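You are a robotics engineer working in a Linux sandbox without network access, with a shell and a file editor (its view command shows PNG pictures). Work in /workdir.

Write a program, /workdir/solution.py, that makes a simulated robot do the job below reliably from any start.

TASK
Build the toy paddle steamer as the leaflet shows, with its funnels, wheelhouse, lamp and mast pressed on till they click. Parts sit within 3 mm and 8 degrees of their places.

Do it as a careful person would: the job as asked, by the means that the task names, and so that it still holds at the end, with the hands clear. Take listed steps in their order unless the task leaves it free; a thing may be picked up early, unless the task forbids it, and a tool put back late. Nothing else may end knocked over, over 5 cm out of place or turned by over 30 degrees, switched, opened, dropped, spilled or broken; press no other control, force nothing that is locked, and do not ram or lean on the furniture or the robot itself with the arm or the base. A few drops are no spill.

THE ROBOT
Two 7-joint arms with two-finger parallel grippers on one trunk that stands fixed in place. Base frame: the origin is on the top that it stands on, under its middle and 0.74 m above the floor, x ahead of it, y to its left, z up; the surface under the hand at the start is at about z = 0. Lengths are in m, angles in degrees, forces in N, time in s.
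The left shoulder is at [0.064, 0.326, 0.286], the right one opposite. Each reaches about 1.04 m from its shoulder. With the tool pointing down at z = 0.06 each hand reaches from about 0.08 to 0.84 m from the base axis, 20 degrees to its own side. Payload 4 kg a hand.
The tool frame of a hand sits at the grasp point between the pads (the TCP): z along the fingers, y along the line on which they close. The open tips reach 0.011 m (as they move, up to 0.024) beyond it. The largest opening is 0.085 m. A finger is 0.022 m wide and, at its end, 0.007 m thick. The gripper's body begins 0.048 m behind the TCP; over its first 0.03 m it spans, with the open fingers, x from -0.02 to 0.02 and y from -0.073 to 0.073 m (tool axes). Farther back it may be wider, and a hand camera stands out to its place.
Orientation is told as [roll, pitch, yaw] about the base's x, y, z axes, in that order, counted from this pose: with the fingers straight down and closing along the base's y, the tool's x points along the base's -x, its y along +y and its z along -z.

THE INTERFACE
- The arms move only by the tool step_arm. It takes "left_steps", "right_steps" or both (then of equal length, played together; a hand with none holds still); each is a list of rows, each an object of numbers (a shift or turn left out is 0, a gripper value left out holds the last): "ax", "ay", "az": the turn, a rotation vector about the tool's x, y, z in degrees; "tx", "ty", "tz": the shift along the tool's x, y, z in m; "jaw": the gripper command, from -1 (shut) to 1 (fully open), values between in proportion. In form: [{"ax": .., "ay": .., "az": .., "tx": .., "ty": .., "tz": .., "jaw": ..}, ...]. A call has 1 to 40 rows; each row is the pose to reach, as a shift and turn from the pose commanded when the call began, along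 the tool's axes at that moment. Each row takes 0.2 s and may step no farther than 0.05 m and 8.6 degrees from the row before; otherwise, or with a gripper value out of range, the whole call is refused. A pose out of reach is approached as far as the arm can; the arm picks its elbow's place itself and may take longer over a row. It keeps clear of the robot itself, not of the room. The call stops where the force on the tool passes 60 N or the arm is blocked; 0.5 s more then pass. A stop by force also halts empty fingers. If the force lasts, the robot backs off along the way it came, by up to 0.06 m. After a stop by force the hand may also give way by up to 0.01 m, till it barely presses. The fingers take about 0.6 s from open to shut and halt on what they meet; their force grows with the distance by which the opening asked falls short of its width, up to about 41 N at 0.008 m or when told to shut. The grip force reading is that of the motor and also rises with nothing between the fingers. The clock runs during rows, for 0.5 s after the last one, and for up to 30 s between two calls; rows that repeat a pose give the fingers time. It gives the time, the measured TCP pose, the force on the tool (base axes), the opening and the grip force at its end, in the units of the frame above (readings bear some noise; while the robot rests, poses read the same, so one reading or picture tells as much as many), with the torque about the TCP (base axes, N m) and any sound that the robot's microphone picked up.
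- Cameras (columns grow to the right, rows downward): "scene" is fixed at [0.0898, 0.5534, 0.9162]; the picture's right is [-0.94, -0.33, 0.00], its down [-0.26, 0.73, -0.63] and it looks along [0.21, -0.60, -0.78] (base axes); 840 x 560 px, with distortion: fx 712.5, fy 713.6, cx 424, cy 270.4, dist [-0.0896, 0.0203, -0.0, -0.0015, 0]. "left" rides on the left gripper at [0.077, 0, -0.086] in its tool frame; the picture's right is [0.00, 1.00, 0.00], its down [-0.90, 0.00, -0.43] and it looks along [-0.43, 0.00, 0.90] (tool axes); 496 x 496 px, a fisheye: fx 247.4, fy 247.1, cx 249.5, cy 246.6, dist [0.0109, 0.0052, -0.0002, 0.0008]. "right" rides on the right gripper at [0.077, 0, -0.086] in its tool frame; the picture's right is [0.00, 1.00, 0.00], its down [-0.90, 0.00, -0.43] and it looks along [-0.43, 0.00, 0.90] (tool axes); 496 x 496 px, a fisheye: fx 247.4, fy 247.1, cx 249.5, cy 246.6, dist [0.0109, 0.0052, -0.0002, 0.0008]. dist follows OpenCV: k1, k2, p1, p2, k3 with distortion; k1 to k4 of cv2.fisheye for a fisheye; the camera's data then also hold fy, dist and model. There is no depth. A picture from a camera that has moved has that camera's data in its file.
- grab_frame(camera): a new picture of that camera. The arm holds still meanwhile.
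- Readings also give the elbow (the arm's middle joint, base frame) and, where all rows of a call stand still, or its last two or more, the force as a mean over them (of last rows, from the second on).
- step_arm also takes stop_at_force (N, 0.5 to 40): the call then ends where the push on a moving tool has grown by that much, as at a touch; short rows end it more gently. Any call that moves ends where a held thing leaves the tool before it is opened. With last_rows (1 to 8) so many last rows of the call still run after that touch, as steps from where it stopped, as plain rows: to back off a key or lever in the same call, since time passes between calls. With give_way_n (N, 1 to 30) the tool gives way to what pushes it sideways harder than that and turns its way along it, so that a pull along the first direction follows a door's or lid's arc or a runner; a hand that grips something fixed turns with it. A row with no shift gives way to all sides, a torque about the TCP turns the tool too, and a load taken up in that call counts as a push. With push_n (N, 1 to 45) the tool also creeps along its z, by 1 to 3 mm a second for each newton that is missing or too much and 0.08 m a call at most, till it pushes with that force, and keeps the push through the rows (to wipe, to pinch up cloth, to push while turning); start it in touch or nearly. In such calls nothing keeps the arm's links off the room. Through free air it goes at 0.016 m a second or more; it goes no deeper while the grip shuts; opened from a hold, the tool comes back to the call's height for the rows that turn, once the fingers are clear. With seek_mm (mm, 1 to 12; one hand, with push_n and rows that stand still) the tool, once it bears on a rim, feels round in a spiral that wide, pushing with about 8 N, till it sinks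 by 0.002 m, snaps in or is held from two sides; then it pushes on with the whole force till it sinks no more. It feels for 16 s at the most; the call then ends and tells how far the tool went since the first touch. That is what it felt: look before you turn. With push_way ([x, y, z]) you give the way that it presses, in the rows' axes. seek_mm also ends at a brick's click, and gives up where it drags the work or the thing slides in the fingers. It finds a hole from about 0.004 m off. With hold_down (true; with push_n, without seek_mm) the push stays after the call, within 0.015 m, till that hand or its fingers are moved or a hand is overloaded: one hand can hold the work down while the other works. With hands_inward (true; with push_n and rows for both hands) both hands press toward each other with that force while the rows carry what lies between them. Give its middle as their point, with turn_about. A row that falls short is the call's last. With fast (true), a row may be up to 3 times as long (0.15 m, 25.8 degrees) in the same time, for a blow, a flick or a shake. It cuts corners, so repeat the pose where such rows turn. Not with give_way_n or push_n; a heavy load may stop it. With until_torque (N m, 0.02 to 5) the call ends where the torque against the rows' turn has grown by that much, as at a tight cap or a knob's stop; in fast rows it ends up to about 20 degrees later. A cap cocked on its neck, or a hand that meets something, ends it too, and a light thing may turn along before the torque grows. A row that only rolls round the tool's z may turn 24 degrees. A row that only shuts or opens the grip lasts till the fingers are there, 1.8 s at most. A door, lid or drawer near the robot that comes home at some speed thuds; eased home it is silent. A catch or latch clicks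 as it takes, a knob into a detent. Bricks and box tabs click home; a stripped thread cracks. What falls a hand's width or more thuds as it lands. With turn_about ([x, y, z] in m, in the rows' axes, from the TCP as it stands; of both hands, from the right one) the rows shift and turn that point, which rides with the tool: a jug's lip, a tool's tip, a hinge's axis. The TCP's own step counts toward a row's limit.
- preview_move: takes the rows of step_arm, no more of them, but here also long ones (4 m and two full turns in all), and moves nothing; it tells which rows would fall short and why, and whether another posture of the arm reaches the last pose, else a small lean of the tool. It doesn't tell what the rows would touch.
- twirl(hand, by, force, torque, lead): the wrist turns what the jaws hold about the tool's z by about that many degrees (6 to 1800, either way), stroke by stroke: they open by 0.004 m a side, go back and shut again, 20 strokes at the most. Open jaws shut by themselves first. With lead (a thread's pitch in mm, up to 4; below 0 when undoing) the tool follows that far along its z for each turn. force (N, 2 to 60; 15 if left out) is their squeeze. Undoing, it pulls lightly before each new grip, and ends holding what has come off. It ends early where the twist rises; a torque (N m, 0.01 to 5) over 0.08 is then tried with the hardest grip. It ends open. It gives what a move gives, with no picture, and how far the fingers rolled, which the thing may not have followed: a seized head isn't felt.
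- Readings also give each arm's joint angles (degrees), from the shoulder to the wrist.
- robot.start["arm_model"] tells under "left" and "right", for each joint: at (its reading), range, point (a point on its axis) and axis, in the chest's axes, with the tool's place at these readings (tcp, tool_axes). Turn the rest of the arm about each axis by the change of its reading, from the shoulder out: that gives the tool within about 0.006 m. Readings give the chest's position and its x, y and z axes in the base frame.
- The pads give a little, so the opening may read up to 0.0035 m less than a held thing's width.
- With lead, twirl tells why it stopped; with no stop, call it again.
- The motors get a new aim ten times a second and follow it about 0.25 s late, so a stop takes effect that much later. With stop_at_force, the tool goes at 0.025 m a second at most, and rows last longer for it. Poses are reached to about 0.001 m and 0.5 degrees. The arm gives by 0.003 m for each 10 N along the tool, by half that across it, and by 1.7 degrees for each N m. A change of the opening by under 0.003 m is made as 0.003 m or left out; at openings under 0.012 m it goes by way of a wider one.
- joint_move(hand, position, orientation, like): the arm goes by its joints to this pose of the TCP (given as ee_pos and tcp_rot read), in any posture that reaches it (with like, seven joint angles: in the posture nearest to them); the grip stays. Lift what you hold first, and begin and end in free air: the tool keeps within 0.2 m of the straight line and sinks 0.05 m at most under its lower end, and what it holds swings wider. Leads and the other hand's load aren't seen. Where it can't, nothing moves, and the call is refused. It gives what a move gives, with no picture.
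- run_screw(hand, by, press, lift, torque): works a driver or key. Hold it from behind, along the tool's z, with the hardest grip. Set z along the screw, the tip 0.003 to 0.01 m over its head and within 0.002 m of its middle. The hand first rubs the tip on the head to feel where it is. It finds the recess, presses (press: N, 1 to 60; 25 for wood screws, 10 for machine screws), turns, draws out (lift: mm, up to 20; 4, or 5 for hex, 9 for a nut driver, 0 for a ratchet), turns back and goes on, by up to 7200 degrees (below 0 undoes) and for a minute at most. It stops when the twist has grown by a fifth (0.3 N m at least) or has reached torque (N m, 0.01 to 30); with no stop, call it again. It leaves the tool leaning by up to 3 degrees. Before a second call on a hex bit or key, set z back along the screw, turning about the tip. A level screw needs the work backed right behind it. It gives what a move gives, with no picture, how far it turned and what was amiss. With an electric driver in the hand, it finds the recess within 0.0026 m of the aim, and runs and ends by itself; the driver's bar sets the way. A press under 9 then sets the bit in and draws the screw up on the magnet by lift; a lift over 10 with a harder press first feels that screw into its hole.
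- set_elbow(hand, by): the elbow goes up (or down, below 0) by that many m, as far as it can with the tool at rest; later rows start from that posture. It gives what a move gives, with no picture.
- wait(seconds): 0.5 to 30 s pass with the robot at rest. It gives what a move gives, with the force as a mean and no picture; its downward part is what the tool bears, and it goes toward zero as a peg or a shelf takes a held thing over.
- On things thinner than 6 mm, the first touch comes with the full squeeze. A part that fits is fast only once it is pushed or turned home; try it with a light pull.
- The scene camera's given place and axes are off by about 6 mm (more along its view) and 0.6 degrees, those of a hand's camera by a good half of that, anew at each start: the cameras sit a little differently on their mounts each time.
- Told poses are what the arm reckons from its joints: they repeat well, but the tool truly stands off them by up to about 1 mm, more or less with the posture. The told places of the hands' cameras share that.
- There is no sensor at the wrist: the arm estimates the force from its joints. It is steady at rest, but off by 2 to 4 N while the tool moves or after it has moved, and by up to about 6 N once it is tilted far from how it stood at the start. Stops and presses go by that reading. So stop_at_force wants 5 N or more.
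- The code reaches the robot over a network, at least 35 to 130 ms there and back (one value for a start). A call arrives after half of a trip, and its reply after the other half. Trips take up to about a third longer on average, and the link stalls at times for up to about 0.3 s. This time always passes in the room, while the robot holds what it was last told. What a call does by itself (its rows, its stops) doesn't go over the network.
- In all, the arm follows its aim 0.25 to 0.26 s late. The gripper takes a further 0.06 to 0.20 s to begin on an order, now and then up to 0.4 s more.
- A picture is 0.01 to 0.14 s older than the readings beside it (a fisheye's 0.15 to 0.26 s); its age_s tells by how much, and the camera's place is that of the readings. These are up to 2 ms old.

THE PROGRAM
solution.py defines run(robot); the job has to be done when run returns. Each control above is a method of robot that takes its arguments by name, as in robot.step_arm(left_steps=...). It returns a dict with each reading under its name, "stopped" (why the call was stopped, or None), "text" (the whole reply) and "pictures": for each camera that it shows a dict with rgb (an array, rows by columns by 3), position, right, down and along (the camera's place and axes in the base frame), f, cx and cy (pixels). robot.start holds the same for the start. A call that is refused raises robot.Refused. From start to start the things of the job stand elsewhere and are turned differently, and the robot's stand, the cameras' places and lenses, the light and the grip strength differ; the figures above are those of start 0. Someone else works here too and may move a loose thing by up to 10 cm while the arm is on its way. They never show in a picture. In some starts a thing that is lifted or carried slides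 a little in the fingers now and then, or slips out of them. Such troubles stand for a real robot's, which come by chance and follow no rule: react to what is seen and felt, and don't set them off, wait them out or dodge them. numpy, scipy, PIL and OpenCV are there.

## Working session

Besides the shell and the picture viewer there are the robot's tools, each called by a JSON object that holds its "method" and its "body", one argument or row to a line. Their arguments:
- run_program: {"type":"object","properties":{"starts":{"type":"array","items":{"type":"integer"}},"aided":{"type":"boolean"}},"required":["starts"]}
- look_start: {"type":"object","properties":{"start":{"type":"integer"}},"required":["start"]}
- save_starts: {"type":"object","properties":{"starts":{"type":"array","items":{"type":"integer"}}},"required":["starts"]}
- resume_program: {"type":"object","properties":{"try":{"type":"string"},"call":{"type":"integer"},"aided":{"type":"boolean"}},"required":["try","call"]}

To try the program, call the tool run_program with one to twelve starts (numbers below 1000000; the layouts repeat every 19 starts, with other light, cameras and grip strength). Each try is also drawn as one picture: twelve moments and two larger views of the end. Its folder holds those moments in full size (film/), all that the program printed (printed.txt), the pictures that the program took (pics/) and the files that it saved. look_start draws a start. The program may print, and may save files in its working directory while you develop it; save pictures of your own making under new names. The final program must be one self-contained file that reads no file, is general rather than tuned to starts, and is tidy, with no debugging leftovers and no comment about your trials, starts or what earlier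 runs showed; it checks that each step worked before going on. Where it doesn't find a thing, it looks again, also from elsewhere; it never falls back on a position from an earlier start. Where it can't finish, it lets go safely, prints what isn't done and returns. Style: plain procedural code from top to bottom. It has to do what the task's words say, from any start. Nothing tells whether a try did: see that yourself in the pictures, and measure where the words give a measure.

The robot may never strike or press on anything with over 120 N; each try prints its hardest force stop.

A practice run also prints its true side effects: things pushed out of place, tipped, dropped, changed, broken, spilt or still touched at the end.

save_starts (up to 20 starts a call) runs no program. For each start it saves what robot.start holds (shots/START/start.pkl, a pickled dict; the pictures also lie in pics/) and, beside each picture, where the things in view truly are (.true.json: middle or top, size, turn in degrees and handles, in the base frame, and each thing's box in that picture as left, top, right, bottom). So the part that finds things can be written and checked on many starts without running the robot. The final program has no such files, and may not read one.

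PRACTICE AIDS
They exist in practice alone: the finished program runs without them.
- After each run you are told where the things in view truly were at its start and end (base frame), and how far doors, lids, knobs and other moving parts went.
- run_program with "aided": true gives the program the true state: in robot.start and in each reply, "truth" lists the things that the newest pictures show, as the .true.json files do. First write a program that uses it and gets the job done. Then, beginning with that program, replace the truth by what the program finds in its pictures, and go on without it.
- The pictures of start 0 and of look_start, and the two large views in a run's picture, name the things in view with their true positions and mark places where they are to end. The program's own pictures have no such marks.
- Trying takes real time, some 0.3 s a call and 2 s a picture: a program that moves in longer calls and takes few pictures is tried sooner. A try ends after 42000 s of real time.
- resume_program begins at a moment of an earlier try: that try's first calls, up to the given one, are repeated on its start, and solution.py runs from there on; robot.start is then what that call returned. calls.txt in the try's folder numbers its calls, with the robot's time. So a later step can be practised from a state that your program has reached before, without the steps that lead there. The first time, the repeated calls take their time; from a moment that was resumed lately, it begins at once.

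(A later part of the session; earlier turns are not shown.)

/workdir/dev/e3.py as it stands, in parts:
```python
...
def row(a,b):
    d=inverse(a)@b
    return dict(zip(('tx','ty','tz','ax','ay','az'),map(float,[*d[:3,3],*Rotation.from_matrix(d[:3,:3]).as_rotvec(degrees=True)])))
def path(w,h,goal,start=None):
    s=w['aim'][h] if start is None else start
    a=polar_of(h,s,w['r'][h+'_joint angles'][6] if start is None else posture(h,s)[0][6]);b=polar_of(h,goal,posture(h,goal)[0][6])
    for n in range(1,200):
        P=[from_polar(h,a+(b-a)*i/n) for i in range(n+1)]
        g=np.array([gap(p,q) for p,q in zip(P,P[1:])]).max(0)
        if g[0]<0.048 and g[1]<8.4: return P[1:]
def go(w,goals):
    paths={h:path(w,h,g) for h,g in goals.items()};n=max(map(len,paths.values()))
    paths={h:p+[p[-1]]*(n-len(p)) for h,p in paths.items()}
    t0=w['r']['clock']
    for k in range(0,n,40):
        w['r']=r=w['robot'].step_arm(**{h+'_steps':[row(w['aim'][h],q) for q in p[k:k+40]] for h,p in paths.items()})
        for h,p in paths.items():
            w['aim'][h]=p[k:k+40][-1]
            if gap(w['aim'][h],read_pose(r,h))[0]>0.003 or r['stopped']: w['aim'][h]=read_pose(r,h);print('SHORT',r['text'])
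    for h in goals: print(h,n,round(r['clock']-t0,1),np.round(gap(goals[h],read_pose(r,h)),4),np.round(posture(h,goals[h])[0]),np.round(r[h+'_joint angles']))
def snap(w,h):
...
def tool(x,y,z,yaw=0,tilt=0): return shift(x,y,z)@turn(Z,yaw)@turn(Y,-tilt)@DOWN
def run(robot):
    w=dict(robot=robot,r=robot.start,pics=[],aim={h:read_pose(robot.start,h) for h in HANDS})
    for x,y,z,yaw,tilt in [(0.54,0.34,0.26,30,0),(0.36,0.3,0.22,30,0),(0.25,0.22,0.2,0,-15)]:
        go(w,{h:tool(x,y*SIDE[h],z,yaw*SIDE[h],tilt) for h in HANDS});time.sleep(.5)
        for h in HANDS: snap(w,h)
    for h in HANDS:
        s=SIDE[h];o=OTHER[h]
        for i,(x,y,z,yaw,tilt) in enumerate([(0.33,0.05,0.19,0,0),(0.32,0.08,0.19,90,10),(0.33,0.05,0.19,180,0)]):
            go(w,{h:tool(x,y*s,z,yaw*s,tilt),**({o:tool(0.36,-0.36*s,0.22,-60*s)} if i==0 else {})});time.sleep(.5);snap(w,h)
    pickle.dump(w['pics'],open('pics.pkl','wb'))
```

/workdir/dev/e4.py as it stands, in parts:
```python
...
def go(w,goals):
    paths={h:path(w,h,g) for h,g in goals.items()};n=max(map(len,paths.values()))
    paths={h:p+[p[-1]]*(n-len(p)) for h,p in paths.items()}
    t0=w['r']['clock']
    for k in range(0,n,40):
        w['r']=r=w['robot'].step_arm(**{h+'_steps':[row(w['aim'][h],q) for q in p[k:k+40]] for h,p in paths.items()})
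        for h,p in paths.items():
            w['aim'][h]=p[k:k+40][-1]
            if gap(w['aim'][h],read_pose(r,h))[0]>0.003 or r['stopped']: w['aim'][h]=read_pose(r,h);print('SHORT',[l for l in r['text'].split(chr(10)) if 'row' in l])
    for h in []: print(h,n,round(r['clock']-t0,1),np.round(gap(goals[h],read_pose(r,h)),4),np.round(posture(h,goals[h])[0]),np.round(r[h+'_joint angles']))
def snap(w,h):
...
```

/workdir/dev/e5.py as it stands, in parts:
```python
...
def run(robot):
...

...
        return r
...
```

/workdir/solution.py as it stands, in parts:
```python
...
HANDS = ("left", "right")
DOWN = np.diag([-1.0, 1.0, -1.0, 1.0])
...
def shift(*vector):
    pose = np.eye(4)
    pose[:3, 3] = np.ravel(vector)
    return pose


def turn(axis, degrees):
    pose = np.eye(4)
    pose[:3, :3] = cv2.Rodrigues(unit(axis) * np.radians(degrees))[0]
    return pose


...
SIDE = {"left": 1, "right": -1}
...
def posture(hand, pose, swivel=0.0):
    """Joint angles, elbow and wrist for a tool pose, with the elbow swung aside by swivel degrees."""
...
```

{"method": "run_program", "body": {
  "starts": [0,4,6]
}}

```text
start 0: the program ran to its end; ended at 29 s after 21 calls; force stops 0; side effects: none; picture: runs/005_start0/film.png
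truly, at the start (base frame, m): paddle wheel axle middle [0.271, 0.216, 0.037], turned 93.0 degrees; main deck middle [0.455, -0.025, 0.025], turned -90.0 degrees; boat saloon middle [0.25, -0.02, 0.022], turned -90.0 degrees; upper deck middle [0.231, -0.327, 0.018], turned 115.0 degrees; funnel top middle [0.465, 0.363, 0.006], turned 30.0 degrees; funnel top middle [0.383, -0.247, 0.015], turned -78.0 degrees; wheelhouse roof middle [0.219, 0.289, 0.014], turned -124.0 degrees; lifeboat middle [0.269, -0.144, 0.016], turned 53.0 degrees; lifebuoy ring middle [0.284, 0.103, 0.014], turned 102.0 degrees; lifebuoy ring middle [0.328, -0.199, 0.014], turned -55.0 degrees; cargo barrel middle [0.384, -0.379, 0.019], turned 125.0 degrees; boat flag middle [0.313, -0.328, 0.019], turned -86.0 degrees; boat funnel middle [0.41, 0.18, 0.021], turned -31.0 degrees; boat funnel middle [0.415, -0.199, 0.021], turned 114.0 degrees; boat wheelhouse middle [0.434, 0.238, 0.024], turned -168.0 degrees; boat lamp middle [0.491, 0.138, 0.017], turned 159.0 degrees
truly, at the end (base frame, m): paddle wheel axle middle [0.271, 0.216, 0.037], turned 93.0 degrees; main deck middle [0.455, -0.025, 0.025], turned -90.0 degrees; boat saloon middle [0.25, -0.02, 0.022], turned -90.0 degrees; upper deck middle [0.231, -0.327, 0.018], turned 115.0 degrees; funnel top middle [0.465, 0.363, 0.006], turned 30.0 degrees; funnel top middle [0.383, -0.247, 0.015], turned -78.0 degrees; wheelhouse roof middle [0.219, 0.289, 0.014], turned -124.0 degrees; lifeboat middle [0.269, -0.144, 0.016], turned 53.0 degrees; lifebuoy ring middle [0.284, 0.103, 0.014], turned 102.0 degrees; lifebuoy ring middle [0.328, -0.199, 0.014], turned -55.0 degrees; cargo barrel middle [0.384, -0.379, 0.019], turned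 125.0 degrees; boat flag middle [0.313, -0.328, 0.019], turned -86.0 degrees; boat funnel middle [0.41, 0.18, 0.021], turned -31.0 degrees; boat funnel middle [0.415, -0.199, 0.021], turned 114.0 degrees; boat wheelhouse middle [0.434, 0.238, 0.024], turned -168.0 degrees; boat lamp middle [0.491, 0.138, 0.017], turned 159.0 degrees
left 6 2.5 [0.0004 0.2236] [ -1.  25.   0.  82.   0.  72. 151.] [136. -51.  93.  84.  51.  91. 110.]
right 6 2.5 [0.0015 0.2449] [ -1.  25.  -0.  82.  -0.  72. 151.] [-13.  27. -18.  82.   8.  72. 144.]
left 4 2.7 [0.001 0.   ] [  6.   6.   0. 118.   0.  56. 144.] [120. -41.  78. 120.  42.  75.  92.]
right 4 2.7 [0.0007 0.2828] [  6.   6.  -0. 118.  -0.  56. 144.] [-14.   6. -22. 118.   3.  56. 141.]
left 4 2.3 [0.0007 0.1414] [ 22.   7.   0. 123.  -6.  64. 161.] [139. -48.  78. 125.  33.  78. 101.]
right 4 2.3 [0.0004 0.1414] [ 22.   7.  -0. 123.  -6.  64. 161.] [ -7.   9. -32. 123.  -2.  63. 155.]
left 8 3.5 [0.0008 0.245 ] [ 46.  19.   0. 107.   0.  54. 134.] [174. -44.  97. 109.  46.  72.  88.]
right 8 3.5 [0.0008 0.1   ] [ -6.   6.  -0. 118.  -0.  56. 126.] [-19.   6. -14. 118.   2.  56. 124.]
SHORT clock: 13.4
left_ee_pos: [0.3251, 0.0656, 0.1894]
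left_tcp_rot: [3.3, -3.2, 43.5]
left_wrist_force: [0.0, -1.1, 0.3]
left_ft_torque: [0.2, -0.02, -0.03]
left_gripper_width: 0.0853
left_grip_force: 0.0
left_joint angles: [175.3, -47.6, 93.5, 108.6, 49.2, 79.7, 39.5]
left_elbow: [0.366, 0.343, 0.5742]
left hand out of reach, approached as far as the arm can: row 6 (row 6: joint 1 at its end (1 is at the shoulder); short by 0.001 m and 5.0 degrees)
right_ee_pos: [0.3602, -0.3593, 0.2196]
right_tcp_rot: [0.1, 0.0, -60.0]
right_wrist_force: [-0.4, -0.4, 0.9]
right_ft_torque: [0.02, -0.02, 0.18]
right_gripper_width: 0.0853
right_grip_force: 0.1
right_joint angles: [-18.9, 6.0, -14.2, 118.0, 1.7, 56.0, 123.8]
right_elbow: [0.0991, -0.3489, 0.7041]
left joints allow a turn about the tool's z of: [140.0, -220.0]
chest position: [0.0, -0.0002, 0.2857]
chest axes: [[1.0, 0.0, 0.0], [0.0, 1.0, 0.0], [0.0, 0.0, 1.0]]
left 11 2.4 [1.53000e-02 4.67002e+01] [ 49.  20.   0. 106.   7.  62.  37.] [175. -48.  94. 109.  49.  80.  40.]
left 17 4.5 [0.0015 0.3606] [ 46.  19.   0. 107.   0.  54. -46.] [176. -37. 106. 109.  39.  66. -84.]
right 15 4.2 [0.0005 0.1414] [ 46.  19.  -0. 107.  -0.  54. 134.] [ 20.  22. -34. 106.  15.  56. 119.]
left 15 4.2 [0.0016 0.3001] [ -6.   6.   0. 118.   0.  56. 126.] [120. -65.  60. 120.  53. 100.  50.]
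right 11 3.3 [0.0006 0.2758] [ 49.  20.  -0. 106.   7.  62.  37.] [ 40.  21. -12. 106.  12.  62.  32.]
right 11 3.5 [0.0011 0.2236] [ 46.  19.  -0. 107.  -0.  54. -46.] [ 49.  19.   4. 107.  -2.  54. -44.]

start 4: the program ran to its end; ended at 35 s after 21 calls; force stops 0; side effects: none; picture: runs/005_start4/film.png
truly, at the start (base frame, m): paddle wheel axle middle [0.109, 0.199, 0.028], turned -162.0 degrees; main deck middle [0.455, -0.025, 0.025], turned -90.0 degrees; boat saloon middle [0.25, -0.02, 0.022], turned -90.0 degrees; upper deck middle [0.226, -0.318, 0.018], turned -3.0 degrees; funnel top middle [0.385, 0.197, 0.015], turned 26.0 degrees; funnel top middle [0.503, -0.29, 0.015], turned -106.0 degrees; wheelhouse roof middle [0.226, 0.339, 0.014], turned -20.0 degrees; lifeboat middle [0.255, -0.155, 0.016], turned -90.0 degrees; lifebuoy ring middle [0.293, 0.173, 0.014], turned 112.0 degrees; lifebuoy ring middle [0.32, -0.22, 0.014], turned -90.0 degrees; cargo barrel middle [0.545, -0.364, 0.01], turned -114.0 degrees; boat flag middle [0.162, -0.237, 0.01], turned 27.0 degrees; boat funnel middle [0.413, 0.15, 0.021], turned -144.0 degrees; boat funnel middle [0.425, -0.181, 0.021], turned -163.0 degrees; boat wheelhouse middle [0.342, 0.311, 0.024], turned -155.0 degrees; boat lamp middle [0.556, 0.267, 0.008], turned -18.0 degrees
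truly, at the end (base frame, m): paddle wheel axle middle [0.109, 0.199, 0.028], turned -162.0 degrees; main deck middle [0.455, -0.025, 0.025], turned -90.0 degrees; boat saloon middle [0.25, -0.02, 0.022], turned -90.0 degrees; upper deck middle [0.226, -0.318, 0.018], turned -3.0 degrees; funnel top middle [0.385, 0.197, 0.015], turned 26.0 degrees; funnel top middle [0.503, -0.29, 0.015], turned -106.0 degrees; wheelhouse roof middle [0.226, 0.339, 0.014], turned -20.0 degrees; lifeboat middle [0.255, -0.155, 0.016], turned -90.0 degrees; lifebuoy ring middle [0.293, 0.173, 0.014], turned 112.0 degrees; lifebuoy ring middle [0.32, -0.22, 0.014], turned -90.0 degrees; cargo barrel middle [0.545, -0.364, 0.01], turned -114.0 degrees; boat flag middle [0.162, -0.237, 0.01], turned 27.0 degrees; boat funnel middle [0.413, 0.15, 0.021], turned -144.0 degrees; boat funnel middle [0.425, -0.181, 0.021], turned -163.0 degrees; boat wheelhouse middle [0.342, 0.311, 0.024], turned -155.0 degrees; boat lamp middle [0.556, 0.267, 0.008], turned -18.0 degrees
left 40 8.7 [0.0007 0.245 ] [ -1.  25.   0.  82.   0.  72. 151.] [ -9.  26. -11.  82.   5.  72. 147.]
right 40 8.7 [0.0004 0.245 ] [ -1.  25.  -0.  82.  -0.  72. 151.] [-18.  28. -26.  82.  12.  73. 141.]
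left 4 2.3 [0.0006 0.2449] [  6.   6.   0. 118.   0.  56. 144.] [ -8.   6. -15. 118.   2.  56. 142.]
right 4 2.3 [0.0005 0.1732] [  6.   6.  -0. 118.  -0.  56. 144.] [-22.   7. -30. 118.   4.  56. 139.]
left 4 2.3 [0.0007 0.2828] [ 22.   7.   0. 123.  -6.  64. 161.] [ -0.   8. -25. 123.  -3.  63. 157.]
right 4 2.3 [0.0012 0.1991] [ 22.   7.  -0. 123.  -6.  64. 161.] [-14.  10. -41. 122.   0.  63. 153.]
left 8 3.0 [0.0007 0.1   ] [ 46.  19.   0. 107.   0.  54. 134.] [ 26.  21. -26. 107.  11.  55. 123.]
right 8 3.0 [0.0013 0.3162] [ -6.   6.  -0. 118.  -0.  56. 126.] [-26.   7. -22. 118.   3.  56. 122.]
left 11 3.5 [0.0006 0.3606] [ 49.  20.   0. 106.   7.  62.  37.] [ 45.  21.  -5. 106.   9.  62.  35.]
left 11 3.6 [1.000e-04 1.733e-01] [ 46.  19.   0. 107.   0.  54. -46.] [ 55.  19.  13. 108.  -5.  54. -41.]
right 15 4.3 [0.0004 0.1   ] [ 46.  19.  -0. 107.  -0.  54. 134.] [ 15.  24. -42. 106.  19.  57. 115.]
left 15 4.3 [0.0009 0.1414] [ -6.   6.   0. 118.   0.  56. 126.] [  1.   5.   7. 119.  -1.  56. 127.]
right 11 3.4 [0.0006 0.183 ] [ 49.  20.  -0. 106.   7.  62.  37.] [ 36.  22. -18. 105.  14.  63.  29.]
right 11 3.5 [0.0005 0.2236] [ 46.  19.  -0. 107.  -0.  54. -46.] [ 45.  19.  -1. 107.   1.  54. -47.]

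start 6: the program ran to its end; ended at 30 s after 21 calls; force stops 0; side effects: none; picture: runs/005_start6/film.png
truly, at the start (base frame, m): paddle wheel axle middle [0.41, 0.234, 0.037], turned 89.0 degrees; main deck middle [0.405, -0.025, 0.025], turned -90.0 degrees; boat saloon middle [0.201, -0.053, 0.022], turned 65.0 degrees; upper deck middle [0.164, -0.311, 0.018], turned -86.0 degrees; funnel top middle [0.061, 0.239, 0.006], turned -137.0 degrees; funnel top middle [0.27, -0.375, 0.015], turned 138.0 degrees; wheelhouse roof middle [0.416, 0.335, 0.014], turned -152.0 degrees; lifeboat middle [0.205, -0.155, 0.016], turned -90.0 degrees; lifebuoy ring middle [0.264, 0.144, 0.014], turned -100.0 degrees; lifebuoy ring middle [0.27, -0.22, 0.014], turned -90.0 degrees; cargo barrel middle [0.448, -0.274, 0.019], turned -143.0 degrees; boat flag middle [0.376, -0.359, 0.019], turned 108.0 degrees; boat funnel middle [0.405, 0.18, 0.032], turned -90.0 degrees; boat funnel middle [0.362, -0.208, 0.021], turned -36.0 degrees; boat wheelhouse middle [0.287, 0.364, 0.015], turned 102.0 degrees; boat lamp middle [0.247, 0.234, 0.017], turned -132.0 degrees
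truly, at the end (base frame, m): paddle wheel axle middle [0.41, 0.234, 0.037], turned 89.0 degrees; main deck middle [0.405, -0.025, 0.025], turned -90.0 degrees; boat saloon middle [0.201, -0.053, 0.022], turned 65.0 degrees; upper deck middle [0.164, -0.311, 0.018], turned -86.0 degrees; funnel top middle [0.061, 0.239, 0.006], turned -137.0 degrees; funnel top middle [0.27, -0.375, 0.015], turned 138.0 degrees; wheelhouse roof middle [0.416, 0.335, 0.014], turned -152.0 degrees; lifeboat middle [0.205, -0.155, 0.016], turned -90.0 degrees; lifebuoy ring middle [0.264, 0.144, 0.014], turned -100.0 degrees; lifebuoy ring middle [0.27, -0.22, 0.014], turned -90.0 degrees; cargo barrel middle [0.448, -0.274, 0.019], turned -143.0 degrees; boat flag middle [0.376, -0.359, 0.019], turned 108.0 degrees; boat funnel middle [0.405, 0.18, 0.032], turned -90.0 degrees; boat funnel middle [0.362, -0.208, 0.021], turned -36.0 degrees; boat wheelhouse middle [0.287, 0.364, 0.015], turned 102.0 degrees; boat lamp middle [0.247, 0.234, 0.017], turned -132.0 degrees
left 8 2.4 [0.0004 0.1732] [ -1.  25.   0.  82.   0.  72. 151.] [-34.  38. -60.  81.  32.  80. 124.]
right 8 2.4 [0.0011 0.245 ] [ -1.  25.  -0.  82.  -0.  72. 151.] [  1.  25.   4.  83.  -2.  72. 153.]
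left 4 2.8 [0.0008 0.2449] [  6.   6.   0. 118.   0.  56. 144.] [-54.  19. -74. 117.  21.  60. 121.]
right 4 2.8 [0.001 0.1  ] [  6.   6.  -0. 118.  -0.  56. 144.] [  6.   6.   0. 118.   0.  56. 145.]
left 4 2.0 [0.0007 0.2552] [ 22.   7.   0. 123.  -6.  64. 161.] [-38.  27. -80. 122.  18.  66. 127.]
right 4 2.0 [0.0009 0.1414] [ 22.   7.  -0. 123.  -6.  64. 161.] [ 13.   8. -10. 123.  -5.  63. 160.]
left 8 3.6 [0.0009 0.2236] [ 46.  19.   0. 107.   0.  54. 134.] [  4.  32. -62. 106.  32.  62. 102.]
right 8 3.6 [0.0011 0.3162] [ -6.   6.  -0. 118.  -0.  56. 126.] [ -1.   5.   6. 119.  -1.  56. 127.]
left 11 3.3 [0.0005 0.    ] [ 49.  20.   0. 106.   7.  62.  37.] [ 24.  24. -34. 105.  21.  65.  22.]
left 11 3.4 [0.0009 0.1733] [ 46.  19.   0. 107.   0.  54. -46.] [ 34.  20. -15. 107.   6.  54. -52.]
right 15 5.0 [0.0008 0.3001] [ 46.  19.  -0. 107.  -0.  54. 134.] [ 33.  20. -17. 107.   7.  54. 127.]
left 15 5.0 [0.0002 0.1732] [ -6.   6.   0. 118.   0.  56. 126.] [-53.  11. -54. 117.  10.  57. 114.]
right 11 3.4 [0.0009 0.2   ] [ 49.  20.  -0. 106.   7.  62.  37.] [ 53.  20.   5. 106.   6.  61.  39.]
right 11 3.3 [0.0005 0.1732] [ 46.  19.  -0. 107.  -0.  54. -46.] [ 63.  19.  23. 108.  -9.  55. -37.]
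```

```bash
cd /workdir && ls src dev runs && python3 - <<'E'
s=open('dev/e3.py').read()
s=s.replace("print('SHORT',r['text'])","print('SHORT',[l for l in r['text'].split(chr(10)) if 'row' in l])")
s=s.replace("    for x,y,z,yaw,tilt in [(0.54","""    for h in HANDS:
        g=tool(0.54,0.34*SIDE[h],0.26,30*SIDE[h]);q=posture(h,g)[0]
        if abs(q-w['r'][h+'_joint angles']).max()>45:
            w['r']=robot.joint_move(hand=h,position=g[:3,3].tolist(),orientation=Rotation.from_matrix((g@DOWN)[:3,:3]).as_euler('xyz',degrees=True).tolist(),like=q.tolist());w['aim'][h]=g
    for x,y,z,yaw,tilt in [(0.54""")
open('dev/e4.py','w').write(s.replace("    for h in goals: print","    for h in []: print"))
t=s[:s.index("    for x,y,z,yaw,tilt in [(0.54")]+'''
    def pre(h,g,tag):
        r=robot.preview_move(**{h+'_steps':[row(w['aim'][h],q) for q in (path(w,h,shift(0,0,0.1)@g)[::-1][::2][::-1]+[g])]})
        print(tag,np.round(posture(h,g)[0]),r['text'][:330].replace(chr(10),' | '))
        return r
    go(w,{'left':tool(0.4,0.42,0.22,60),'right':tool(0.3,0.0,0.2,-90)})
    for tilt in (0,8,16):
        r=pre('right',shift(0.061,0.239,0.026)@turn(X,tilt)@tool(0,0,0,0),f'cross top {tilt} yaw0')
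        r=pre('right',shift(0.061,0.239,0.026)@turn(X,tilt)@tool(0,0,0,60),f'cross top {tilt} yaw60')
    print({k:v for k,v in r.items() if k!='text'})
    go(w,{'right':tool(0.4,-0.42,0.22,-60),'left':tool(0.3,0.1,0.2,90)})
    for tilt in (25,32,40):
        pre('left',shift(0.061,0.239,0.026)@turn(X,tilt)@tool(0,0,0,90),f'own top {tilt}')
    for tilt in (0,10):
        pre('left',shift(0.164,-0.27,0.03)@turn(X,-tilt)@tool(0,0,0,90),f'cross deck {tilt}')
        pre('left',shift(0.231,-0.327,0.03)@turn(X,-tilt)@tool(0,0,0,115),f'cross deck0 {tilt}')
'''
open('dev/e5.py','w').write(t)
E
cat src/10*.py src/40*.py dev/e5.py > solution.py
```

```text
dev:
base.py
cal0.pkl
cal0.py
cal1.py
e1.py
e2.py
e3.py
mv.py
show.py
shp.py
shp1.py
shp2.py

runs:
002_start1
003_start0
004_start0
005_start0
005_start4
005_start6

src:
10_geometry.py
20_shapes.py
30_parts.py
40_robot.py
```

{"method": "run_program", "body": {
  "starts": [0]
}}

```text
start 0: the program ran to its end; ended at 14 s after 16 calls; force stops 0; side effects: none; picture: runs/006_start0/film.png
truly, at the start (base frame, m): paddle wheel axle middle [0.271, 0.216, 0.037], turned 93.0 degrees; main deck middle [0.455, -0.025, 0.025], turned -90.0 degrees; boat saloon middle [0.25, -0.02, 0.022], turned -90.0 degrees; upper deck middle [0.231, -0.327, 0.018], turned 115.0 degrees; funnel top middle [0.465, 0.363, 0.006], turned 30.0 degrees; funnel top middle [0.383, -0.247, 0.015], turned -78.0 degrees; wheelhouse roof middle [0.219, 0.289, 0.014], turned -124.0 degrees; lifeboat middle [0.269, -0.144, 0.016], turned 53.0 degrees; lifebuoy ring middle [0.284, 0.103, 0.014], turned 102.0 degrees; lifebuoy ring middle [0.328, -0.199, 0.014], turned -55.0 degrees; cargo barrel middle [0.384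, -0.379, 0.019], turned 125.0 degrees; boat flag middle [0.313, -0.328, 0.019], turned -86.0 degrees; boat funnel middle [0.41, 0.18, 0.021], turned -31.0 degrees; boat funnel middle [0.415, -0.199, 0.021], turned 114.0 degrees; boat wheelhouse middle [0.434, 0.238, 0.024], turned -168.0 degrees; boat lamp middle [0.491, 0.138, 0.017], turned 159.0 degrees
truly, at the end (base frame, m): paddle wheel axle middle [0.271, 0.216, 0.037], turned 93.0 degrees; main deck middle [0.455, -0.025, 0.025], turned -90.0 degrees; boat saloon middle [0.25, -0.02, 0.022], turned -90.0 degrees; upper deck middle [0.231, -0.327, 0.018], turned 115.0 degrees; funnel top middle [0.465, 0.363, 0.006], turned 30.0 degrees; funnel top middle [0.383, -0.247, 0.015], turned -78.0 degrees; wheelhouse roof middle [0.219, 0.289, 0.014], turned -124.0 degrees; lifeboat middle [0.269, -0.144, 0.016], turned 53.0 degrees; lifebuoy ring middle [0.284, 0.103, 0.014], turned 102.0 degrees; lifebuoy ring middle [0.328, -0.199, 0.014], turned -55.0 degrees; cargo barrel middle [0.384, -0.379, 0.019], turned 125.0 degrees; boat flag middle [0.313, -0.328, 0.019], turned -86.0 degrees; boat funnel middle [0.41, 0.18, 0.021], turned -31.0 degrees; boat funnel middle [0.415, -0.199, 0.021], turned 114.0 degrees; boat wheelhouse middle [0.434, 0.238, 0.024], turned -168.0 degrees; boat lamp middle [0.491, 0.138, 0.017], turned 159.0 degrees
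0 [90. 52. -0. 79. -0. 49. 90.] right hand would fall short: row 5, 6, 7 (row 5: the arm would meet the other arm; short by 0.011 m and 3.0 degrees; no clear posture reaches the last pose from here)
cross top 0 yaw60 [ 90.  52.  -0.  79.  -0.  49. 150.] right hand would fall short: row 8, 9, 10 (row 8: the arm would meet the other arm; short by 0.015 m and 6.0 degrees; no clear posture reaches the last pose from here; it does with the tool turned by [8.0, 13.0, 0.0] degrees about the base axes)
cross top 8 yaw0 [90. 48. -0. 89. -0. 34. 90.] right hand would fall short: row 6, 7 (row 6: the arm would meet the robot's body; short by 0.043 m and 10.0 degrees; no clear posture reaches the last pose from here)
cross top 8 yaw60 [ 90.  48.  -0.  89.  -0.  34. 150.] right hand would fall short: row 9, 10 (row 9: the arm would meet the other arm; short by 0.01 m and 4.0 degrees; no clear posture reaches the last pose from here; it does with the tool turned by [8.0, 13.0, 2.0] degrees about the base axes)
cross top 16 yaw0 [90. 46. -0. 99. -0. 19. 90.] right hand would fall short: row 6, 7 (row 6: the arm would meet the robot's body; short by 0.038 m and 9.0 degrees; no clear posture reaches the last pose from here)
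cross top 16 yaw60 [ 90.  46.  -0.  99.  -0.  19. 150.] every row is in reach
{'stopped': None, 'every row is in reach': '', 'pictures': {}}
right 11 4.1 [0.0009 0.    ] [-15.  12.  -0. 111.  -0.  58. 135.] [-21.  12.  -7. 110.   2.  58. 133.]
left 11 4.1 [0.0008 0.2236] [ 44.  11.   0. 116.   0.  53.  46.] [ 36.  12.  -9. 116.   2.  53.  44.]
own top 25 [ 90.  38.   0. 149.   0.  19.  -0.] left hand would fall short: row 5 (row 5: joint 4 at its end (1 is at the shoulder); short by 0.058 m and 0.0 degrees; no clear posture reaches the last pose from here; it does with the tool turned by [11.0, 10.0, 4.0] degrees about the base axes)
own top 32 [ 90.  41.   0. 143.   0.  28.  -0.] every row is in reach
own top 40 [ 90.  46.   0. 136.   0.  38.  -0.] every row is in reach
cross deck 0 [80. 56.  0. 68.  0. 55. 10.] left hand would fall short: row 6 (row 6: the arm would meet the robot's body; short by 0.029 m and 0.0 degrees; no clear posture reaches the last pose from here; it does with the tool turned by [-15.0, 0.0, 0.0] degrees about the base axes)
cross deck0 0 [ 75.  67.   0.  45.   0.  69. -10.] every row is in reach
cross deck 10 [79. 51.  0. 82. -3. 37. 13.] every row is in reach
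cross deck0 10 [74. 59.  0. 63. -4. 48. -7.] every row is in reach
```

```bash
cd /workdir && cat $(ls -d runs/*_start0 | tail -1)/printed.txt | head -9; cat src/10*.py src/40*.py dev/e4.py > solution.py
```

```text
left 11 2.8 [0.0003 0.2   ] [-15.  12.   0. 111.   0.  58. 135.] [-10.  12.   7. 111.  -2.  58. 137.]
right 11 2.8 [0.0005 0.1414] [ 54.  20.  -0. 103.  -0.  57.  36.] [ 43.  21. -14. 102.   6.  57.  30.]
cross top 0 yaw0 [90. 52. -0. 79. -0. 49. 90.] right hand would fall short: row 5, 6, 7 (row 5: the arm would meet the other arm; short by 0.011 m and 3.0 degrees; no clear posture reaches the last pose from here)
cross top 0 yaw60 [ 90.  52.  -0.  79.  -0.  49. 150.] right hand would fall short: row 8, 9, 10 (row 8: the arm would meet the other arm; short by 0.015 m and 6.0 degrees; no clear posture reaches the last pose from here; it does with the tool turned by [8.0, 13.0, 0.0] degrees about the base axes)
cross top 8 yaw0 [90. 48. -0. 89. -0. 34. 90.] right hand would fall short: row 6, 7 (row 6: the arm would meet the robot's body; short by 0.043 m and 10.0 degrees; no clear posture reaches the last pose from here)
cross top 8 yaw60 [ 90.  48.  -0.  89.  -0.  34. 150.] right hand would fall short: row 9, 10 (row 9: the arm would meet the other arm; short by 0.01 m and 4.0 degrees; no clear posture reaches the last pose from here; it does with the tool turned by [8.0, 13.0, 2.0] degrees about the base axes)
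cross top 16 yaw0 [90. 46. -0. 99. -0. 19. 90.] right hand would fall short: row 6, 7 (row 6: the arm would meet the robot's body; short by 0.038 m and 9.0 degrees; no clear posture reaches the last pose from here)
cross top 16 yaw60 [ 90.  46.  -0.  99.  -0.  19. 150.] every row is in reach
{'stopped': None, 'every row is in reach': '', 'pictures': {}}
```

```bash
cd /workdir; ls -la . src dev runs; cat src/10_geometry.py src/20_shapes.py
```

```text
.:
total 48
drwxr-xr-x  8 agent agent 4096 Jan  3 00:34 .
drwxr-xr-x 22 root  root  4096 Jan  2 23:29 ..
drwxr-xr-x  2 agent agent 4096 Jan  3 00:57 dev
drwxr-xr-x  2 agent agent 4096 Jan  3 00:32 pics
drwxr-xr-x  9 agent agent 4096 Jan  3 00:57 runs
drwxr-xr-x 21 agent agent 4096 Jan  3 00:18 shots
-rw-r--r--  1 agent agent 8241 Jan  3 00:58 solution.py
drwxr-xr-x  2 agent agent 4096 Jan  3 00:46 src
drwxr-xr-x  3 agent agent 4096 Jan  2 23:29 start0
-rw-r--r--  1 agent agent  695 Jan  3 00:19 tab.py

dev:
total 36852
drwxr-xr-x 2 agent agent     4096 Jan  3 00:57 .
drwxr-xr-x 8 agent agent     4096 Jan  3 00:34 ..
-rw-r--r-- 1 agent agent     1967 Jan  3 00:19 base.py
-rw-r--r-- 1 agent agent 37674799 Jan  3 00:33 cal0.pkl
-rw-r--r-- 1 agent agent     2447 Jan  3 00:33 cal0.py
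-rw-r--r-- 1 agent agent     2893 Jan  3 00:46 cal1.py
-rw-r--r-- 1 agent agent      683 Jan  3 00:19 e1.py
-rw-r--r-- 1 agent agent     2525 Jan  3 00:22 e2.py
-rw-r--r-- 1 agent agent     2345 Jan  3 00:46 e3.py
-rw-r--r-- 1 agent agent     2714 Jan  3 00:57 e4.py
-rw-r--r-- 1 agent agent     3172 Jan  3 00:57 e5.py
-rw-r--r-- 1 agent agent     3468 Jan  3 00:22 mv.py
-rw-r--r-- 1 agent agent     2143 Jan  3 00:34 show.py
-rw-r--r-- 1 agent agent     3559 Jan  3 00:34 shp.py
-rw-r--r-- 1 agent agent     2275 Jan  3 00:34 shp1.py
-rw-r--r-- 1 agent agent     3822 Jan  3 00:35 shp2.py

runs:
total 36
drwxr-xr-x 9 agent agent 4096 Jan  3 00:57 .
drwxr-xr-x 8 agent agent 4096 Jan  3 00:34 ..
drwxr-xr-x 3 agent agent 4096 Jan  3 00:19 002_start1
drwxr-xr-x 4 agent agent 4096 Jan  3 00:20 003_start0
drwxr-xr-x 4 agent agent 4096 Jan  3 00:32 004_start0
drwxr-xr-x 4 agent agent 4096 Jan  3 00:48 005_start0
drwxr-xr-x 4 agent agent 4096 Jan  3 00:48 005_start4
drwxr-xr-x 4 agent agent 4096 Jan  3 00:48 005_start6
drwxr-xr-x 4 agent agent 4096 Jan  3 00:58 006_start0

src:
total 28
drwxr-xr-x 2 agent agent 4096 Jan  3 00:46 .
drwxr-xr-x 8 agent agent 4096 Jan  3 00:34 ..
-rw-r--r-- 1 agent agent 2078 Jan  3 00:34 10_geometry.py
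-rw-r--r-- 1 agent agent 3865 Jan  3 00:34 20_shapes.py
-rw-r--r-- 1 agent agent 5151 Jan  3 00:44 30_parts.py
-rw-r--r-- 1 agent agent 3449 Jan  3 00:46 40_robot.py
import time
from functools import lru_cache

import cv2
import numpy as np
from scipy.spatial import ConvexHull, cKDTree
from scipy.spatial.transform import Rotation

MM = 0.001
X, Y, Z = np.eye(3)
HANDS = ("left", "right")
DOWN = np.diag([-1.0, 1.0, -1.0, 1.0])


# ---------------------------------------------------------------- poses (4 x 4 matrices)

def shift(*vector):
    pose = np.eye(4)
    pose[:3, 3] = np.ravel(vector)
    return pose


def turn(axis, degrees):
    pose = np.eye(4)
    pose[:3, :3] = cv2.Rodrigues(unit(axis) * np.radians(degrees))[0]
    return pose


def frame(x, y, z, origin):
    pose = np.eye(4)
    pose[:3] = np.column_stack([x, y, z, origin])
    return pose


def inverse(pose):
    back = np.eye(4)
    back[:3, :3] = pose[:3, :3].T
    back[:3, 3] = -pose[:3, :3].T @ pose[:3, 3]
    return back


def apply(pose, points):
    return points @ pose[:3, :3].T + pose[:3, 3]


def nudge(twist, pivot):
    """A shift (first three numbers) and a rotation vector (last three) about a pivot."""
    pose = np.eye(4)
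    pose[:3, :3] = cv2.Rodrigues(np.array(twist[3:], float))[0]
    pose[:3, 3] = pivot - pose[:3, :3] @ pivot + twist[:3]
    return pose


def rotation_between(a, b):
    return Rotation.from_matrix(b[:3, :3] @ a[:3, :3].T).as_rotvec()


def gap(a, b):
    """Distance and angle (degrees) between two poses."""
    cosine = (np.sum(a[:3, :3] * b[:3, :3]) - 1) / 2
    return length(a[:3, 3] - b[:3, 3]), np.degrees(np.arccos(np.clip(cosine, -1, 1)))


def blend(a, b, share):
    return nudge(share * np.r_[b[:3, 3] - a[:3, 3], rotation_between(a, b)], a[:3, 3]) @ a


def length(vectors):
    return np.sqrt(np.sum(np.square(vectors), axis=-1))


def unit(vectors):
    vectors = np.asarray(vectors, float)
    return vectors / (length(vectors)[..., None] + 1e-12)


def angle(a, b):
    return np.degrees(np.arccos(np.clip(unit(a) @ unit(b), -1, 1)))


def heading(vector):
    return np.degrees(np.arctan2(vector[1], vector[0]))


def wrap(degrees, period=360):
    return (degrees + period / 2) % period - period / 2


# ---------------------------------------------------------------- shapes (in mm)

def along_edges(starts, ends, spacing):
    """Points spread over line segments, with the segment and the length that each stands for."""
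    sizes = length(ends - starts)
    counts = np.maximum(1, np.round(sizes / spacing)).astype(int)
    which = np.repeat(np.arange(len(counts)), counts)
    share = np.concatenate([(np.arange(n) + 0.5) / n for n in counts])
    return starts[which] + (ends - starts)[which] * share[:, None], which, (sizes / counts)[which]


def solid(corners, paint):
    """A convex piece: its corners, its faces and the edges between them."""
    corners = np.array(corners, float) * MM
    hull = ConvexHull(corners)
    normals = hull.equations[:, :3]
    edges = [[*corners[np.delete(hull.simplices[i], k)], normals[i], normals[j]]
             for i, neighbours in enumerate(hull.neighbors) for k, j in enumerate(neighbours)
             if j > i and normals[i] @ normals[j] < 0.99999]
    middle = (corners.max(0) + corners.min(0)) / 2
    return {"corners": corners[hull.vertices], "edges": np.array(edges), "paint": paint,
            "planes": np.unique(hull.equations.round(6), axis=0),
            "triangles": corners[hull.simplices], "normals": normals,
            "middle": middle, "radius": length(corners - middle).max()}


def mark(outline, normal, paint):
    """The outline of a hole or a printed patch on a face."""
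    outline = np.array(outline, float) * MM
    edges = []
    for a, b in zip(outline, np.roll(outline, -1, 0)):
        edges.append([a, b, normal, unit(outline.mean(0) - (a + b) / 2)])
    return {"edges": np.array(edges), "paint": paint, "outline": outline, "normal": np.array(normal)}


def circle(diameter, z, x=0.0, sides=28):
    around = np.linspace(0, 2 * np.pi, sides, endpoint=False)
    radius = diameter / 2 * (1 + 3.3 / sides ** 2)
    return np.column_stack([x + radius * np.cos(around), radius * np.sin(around), np.full(sides, z)])


def turned(profile, paint, x=0.0):
    """A round piece from (diameter, height) pairs."""
    sides = 28 if max(d for d, _ in profile) > 12 else 16
    return solid(np.vstack([circle(d, z, x, sides) for d, z in profile]), paint)


def slab(outline, low, high, paint):
    return solid([(x, y, z) for x, y in outline for z in (low, high)], paint)


def mirrored(half):
    return [(x, side * y) for x, y in half for side in (1, -1)]


def rounded(back, front, half_width, radius):
    arc = np.radians(np.linspace(0, 90, 5))
    return mirrored([(end + way * radius * (np.cos(a) - 1), half_width + radius * (np.sin(a) - 1))
                     for end, way in ((back, -1), (front, 1)) for a in arc])


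def bore(diameter, height, paint, x=0.0):
    return [mark(circle(diameter, 0, x), -Z, paint), mark(circle(diameter, height, x), Z, paint)]


def model(solids, marks, spacing):
    """Everything that seeing and avoiding a part needs: edge samples and surface samples."""
    pieces = solids + marks
    edges = np.concatenate([piece["edges"] for piece in pieces])
    owner = np.concatenate([np.full(len(piece["edges"]), i) for i, piece in enumerate(pieces)])
    points, which, sizes = along_edges(edges[:, 0], edges[:, 1], spacing * MM)
    edges, owner = edges[which], owner[which]
    corners = np.vstack([piece["corners"] for piece in solids])
    middle = (corners.max(0) + corners.min(0)) / 2
    return {"solids": solids, "marks": marks, "points": points, "sizes": sizes, "owner": owner,
            "tangents": unit(edges[:, 1] - edges[:, 0]), "face_a": edges[:, 2], "face_b": edges[:, 3],
            "printed": owner >= len(solids), "sharp": np.sum(edges[:, 2] * edges[:, 3], 1) < 0.6,
            "paints": np.array([piece["paint"] for piece in pieces])[owner],
            "corners": corners, "middle": middle, "radius": length(corners - middle).max()}
```

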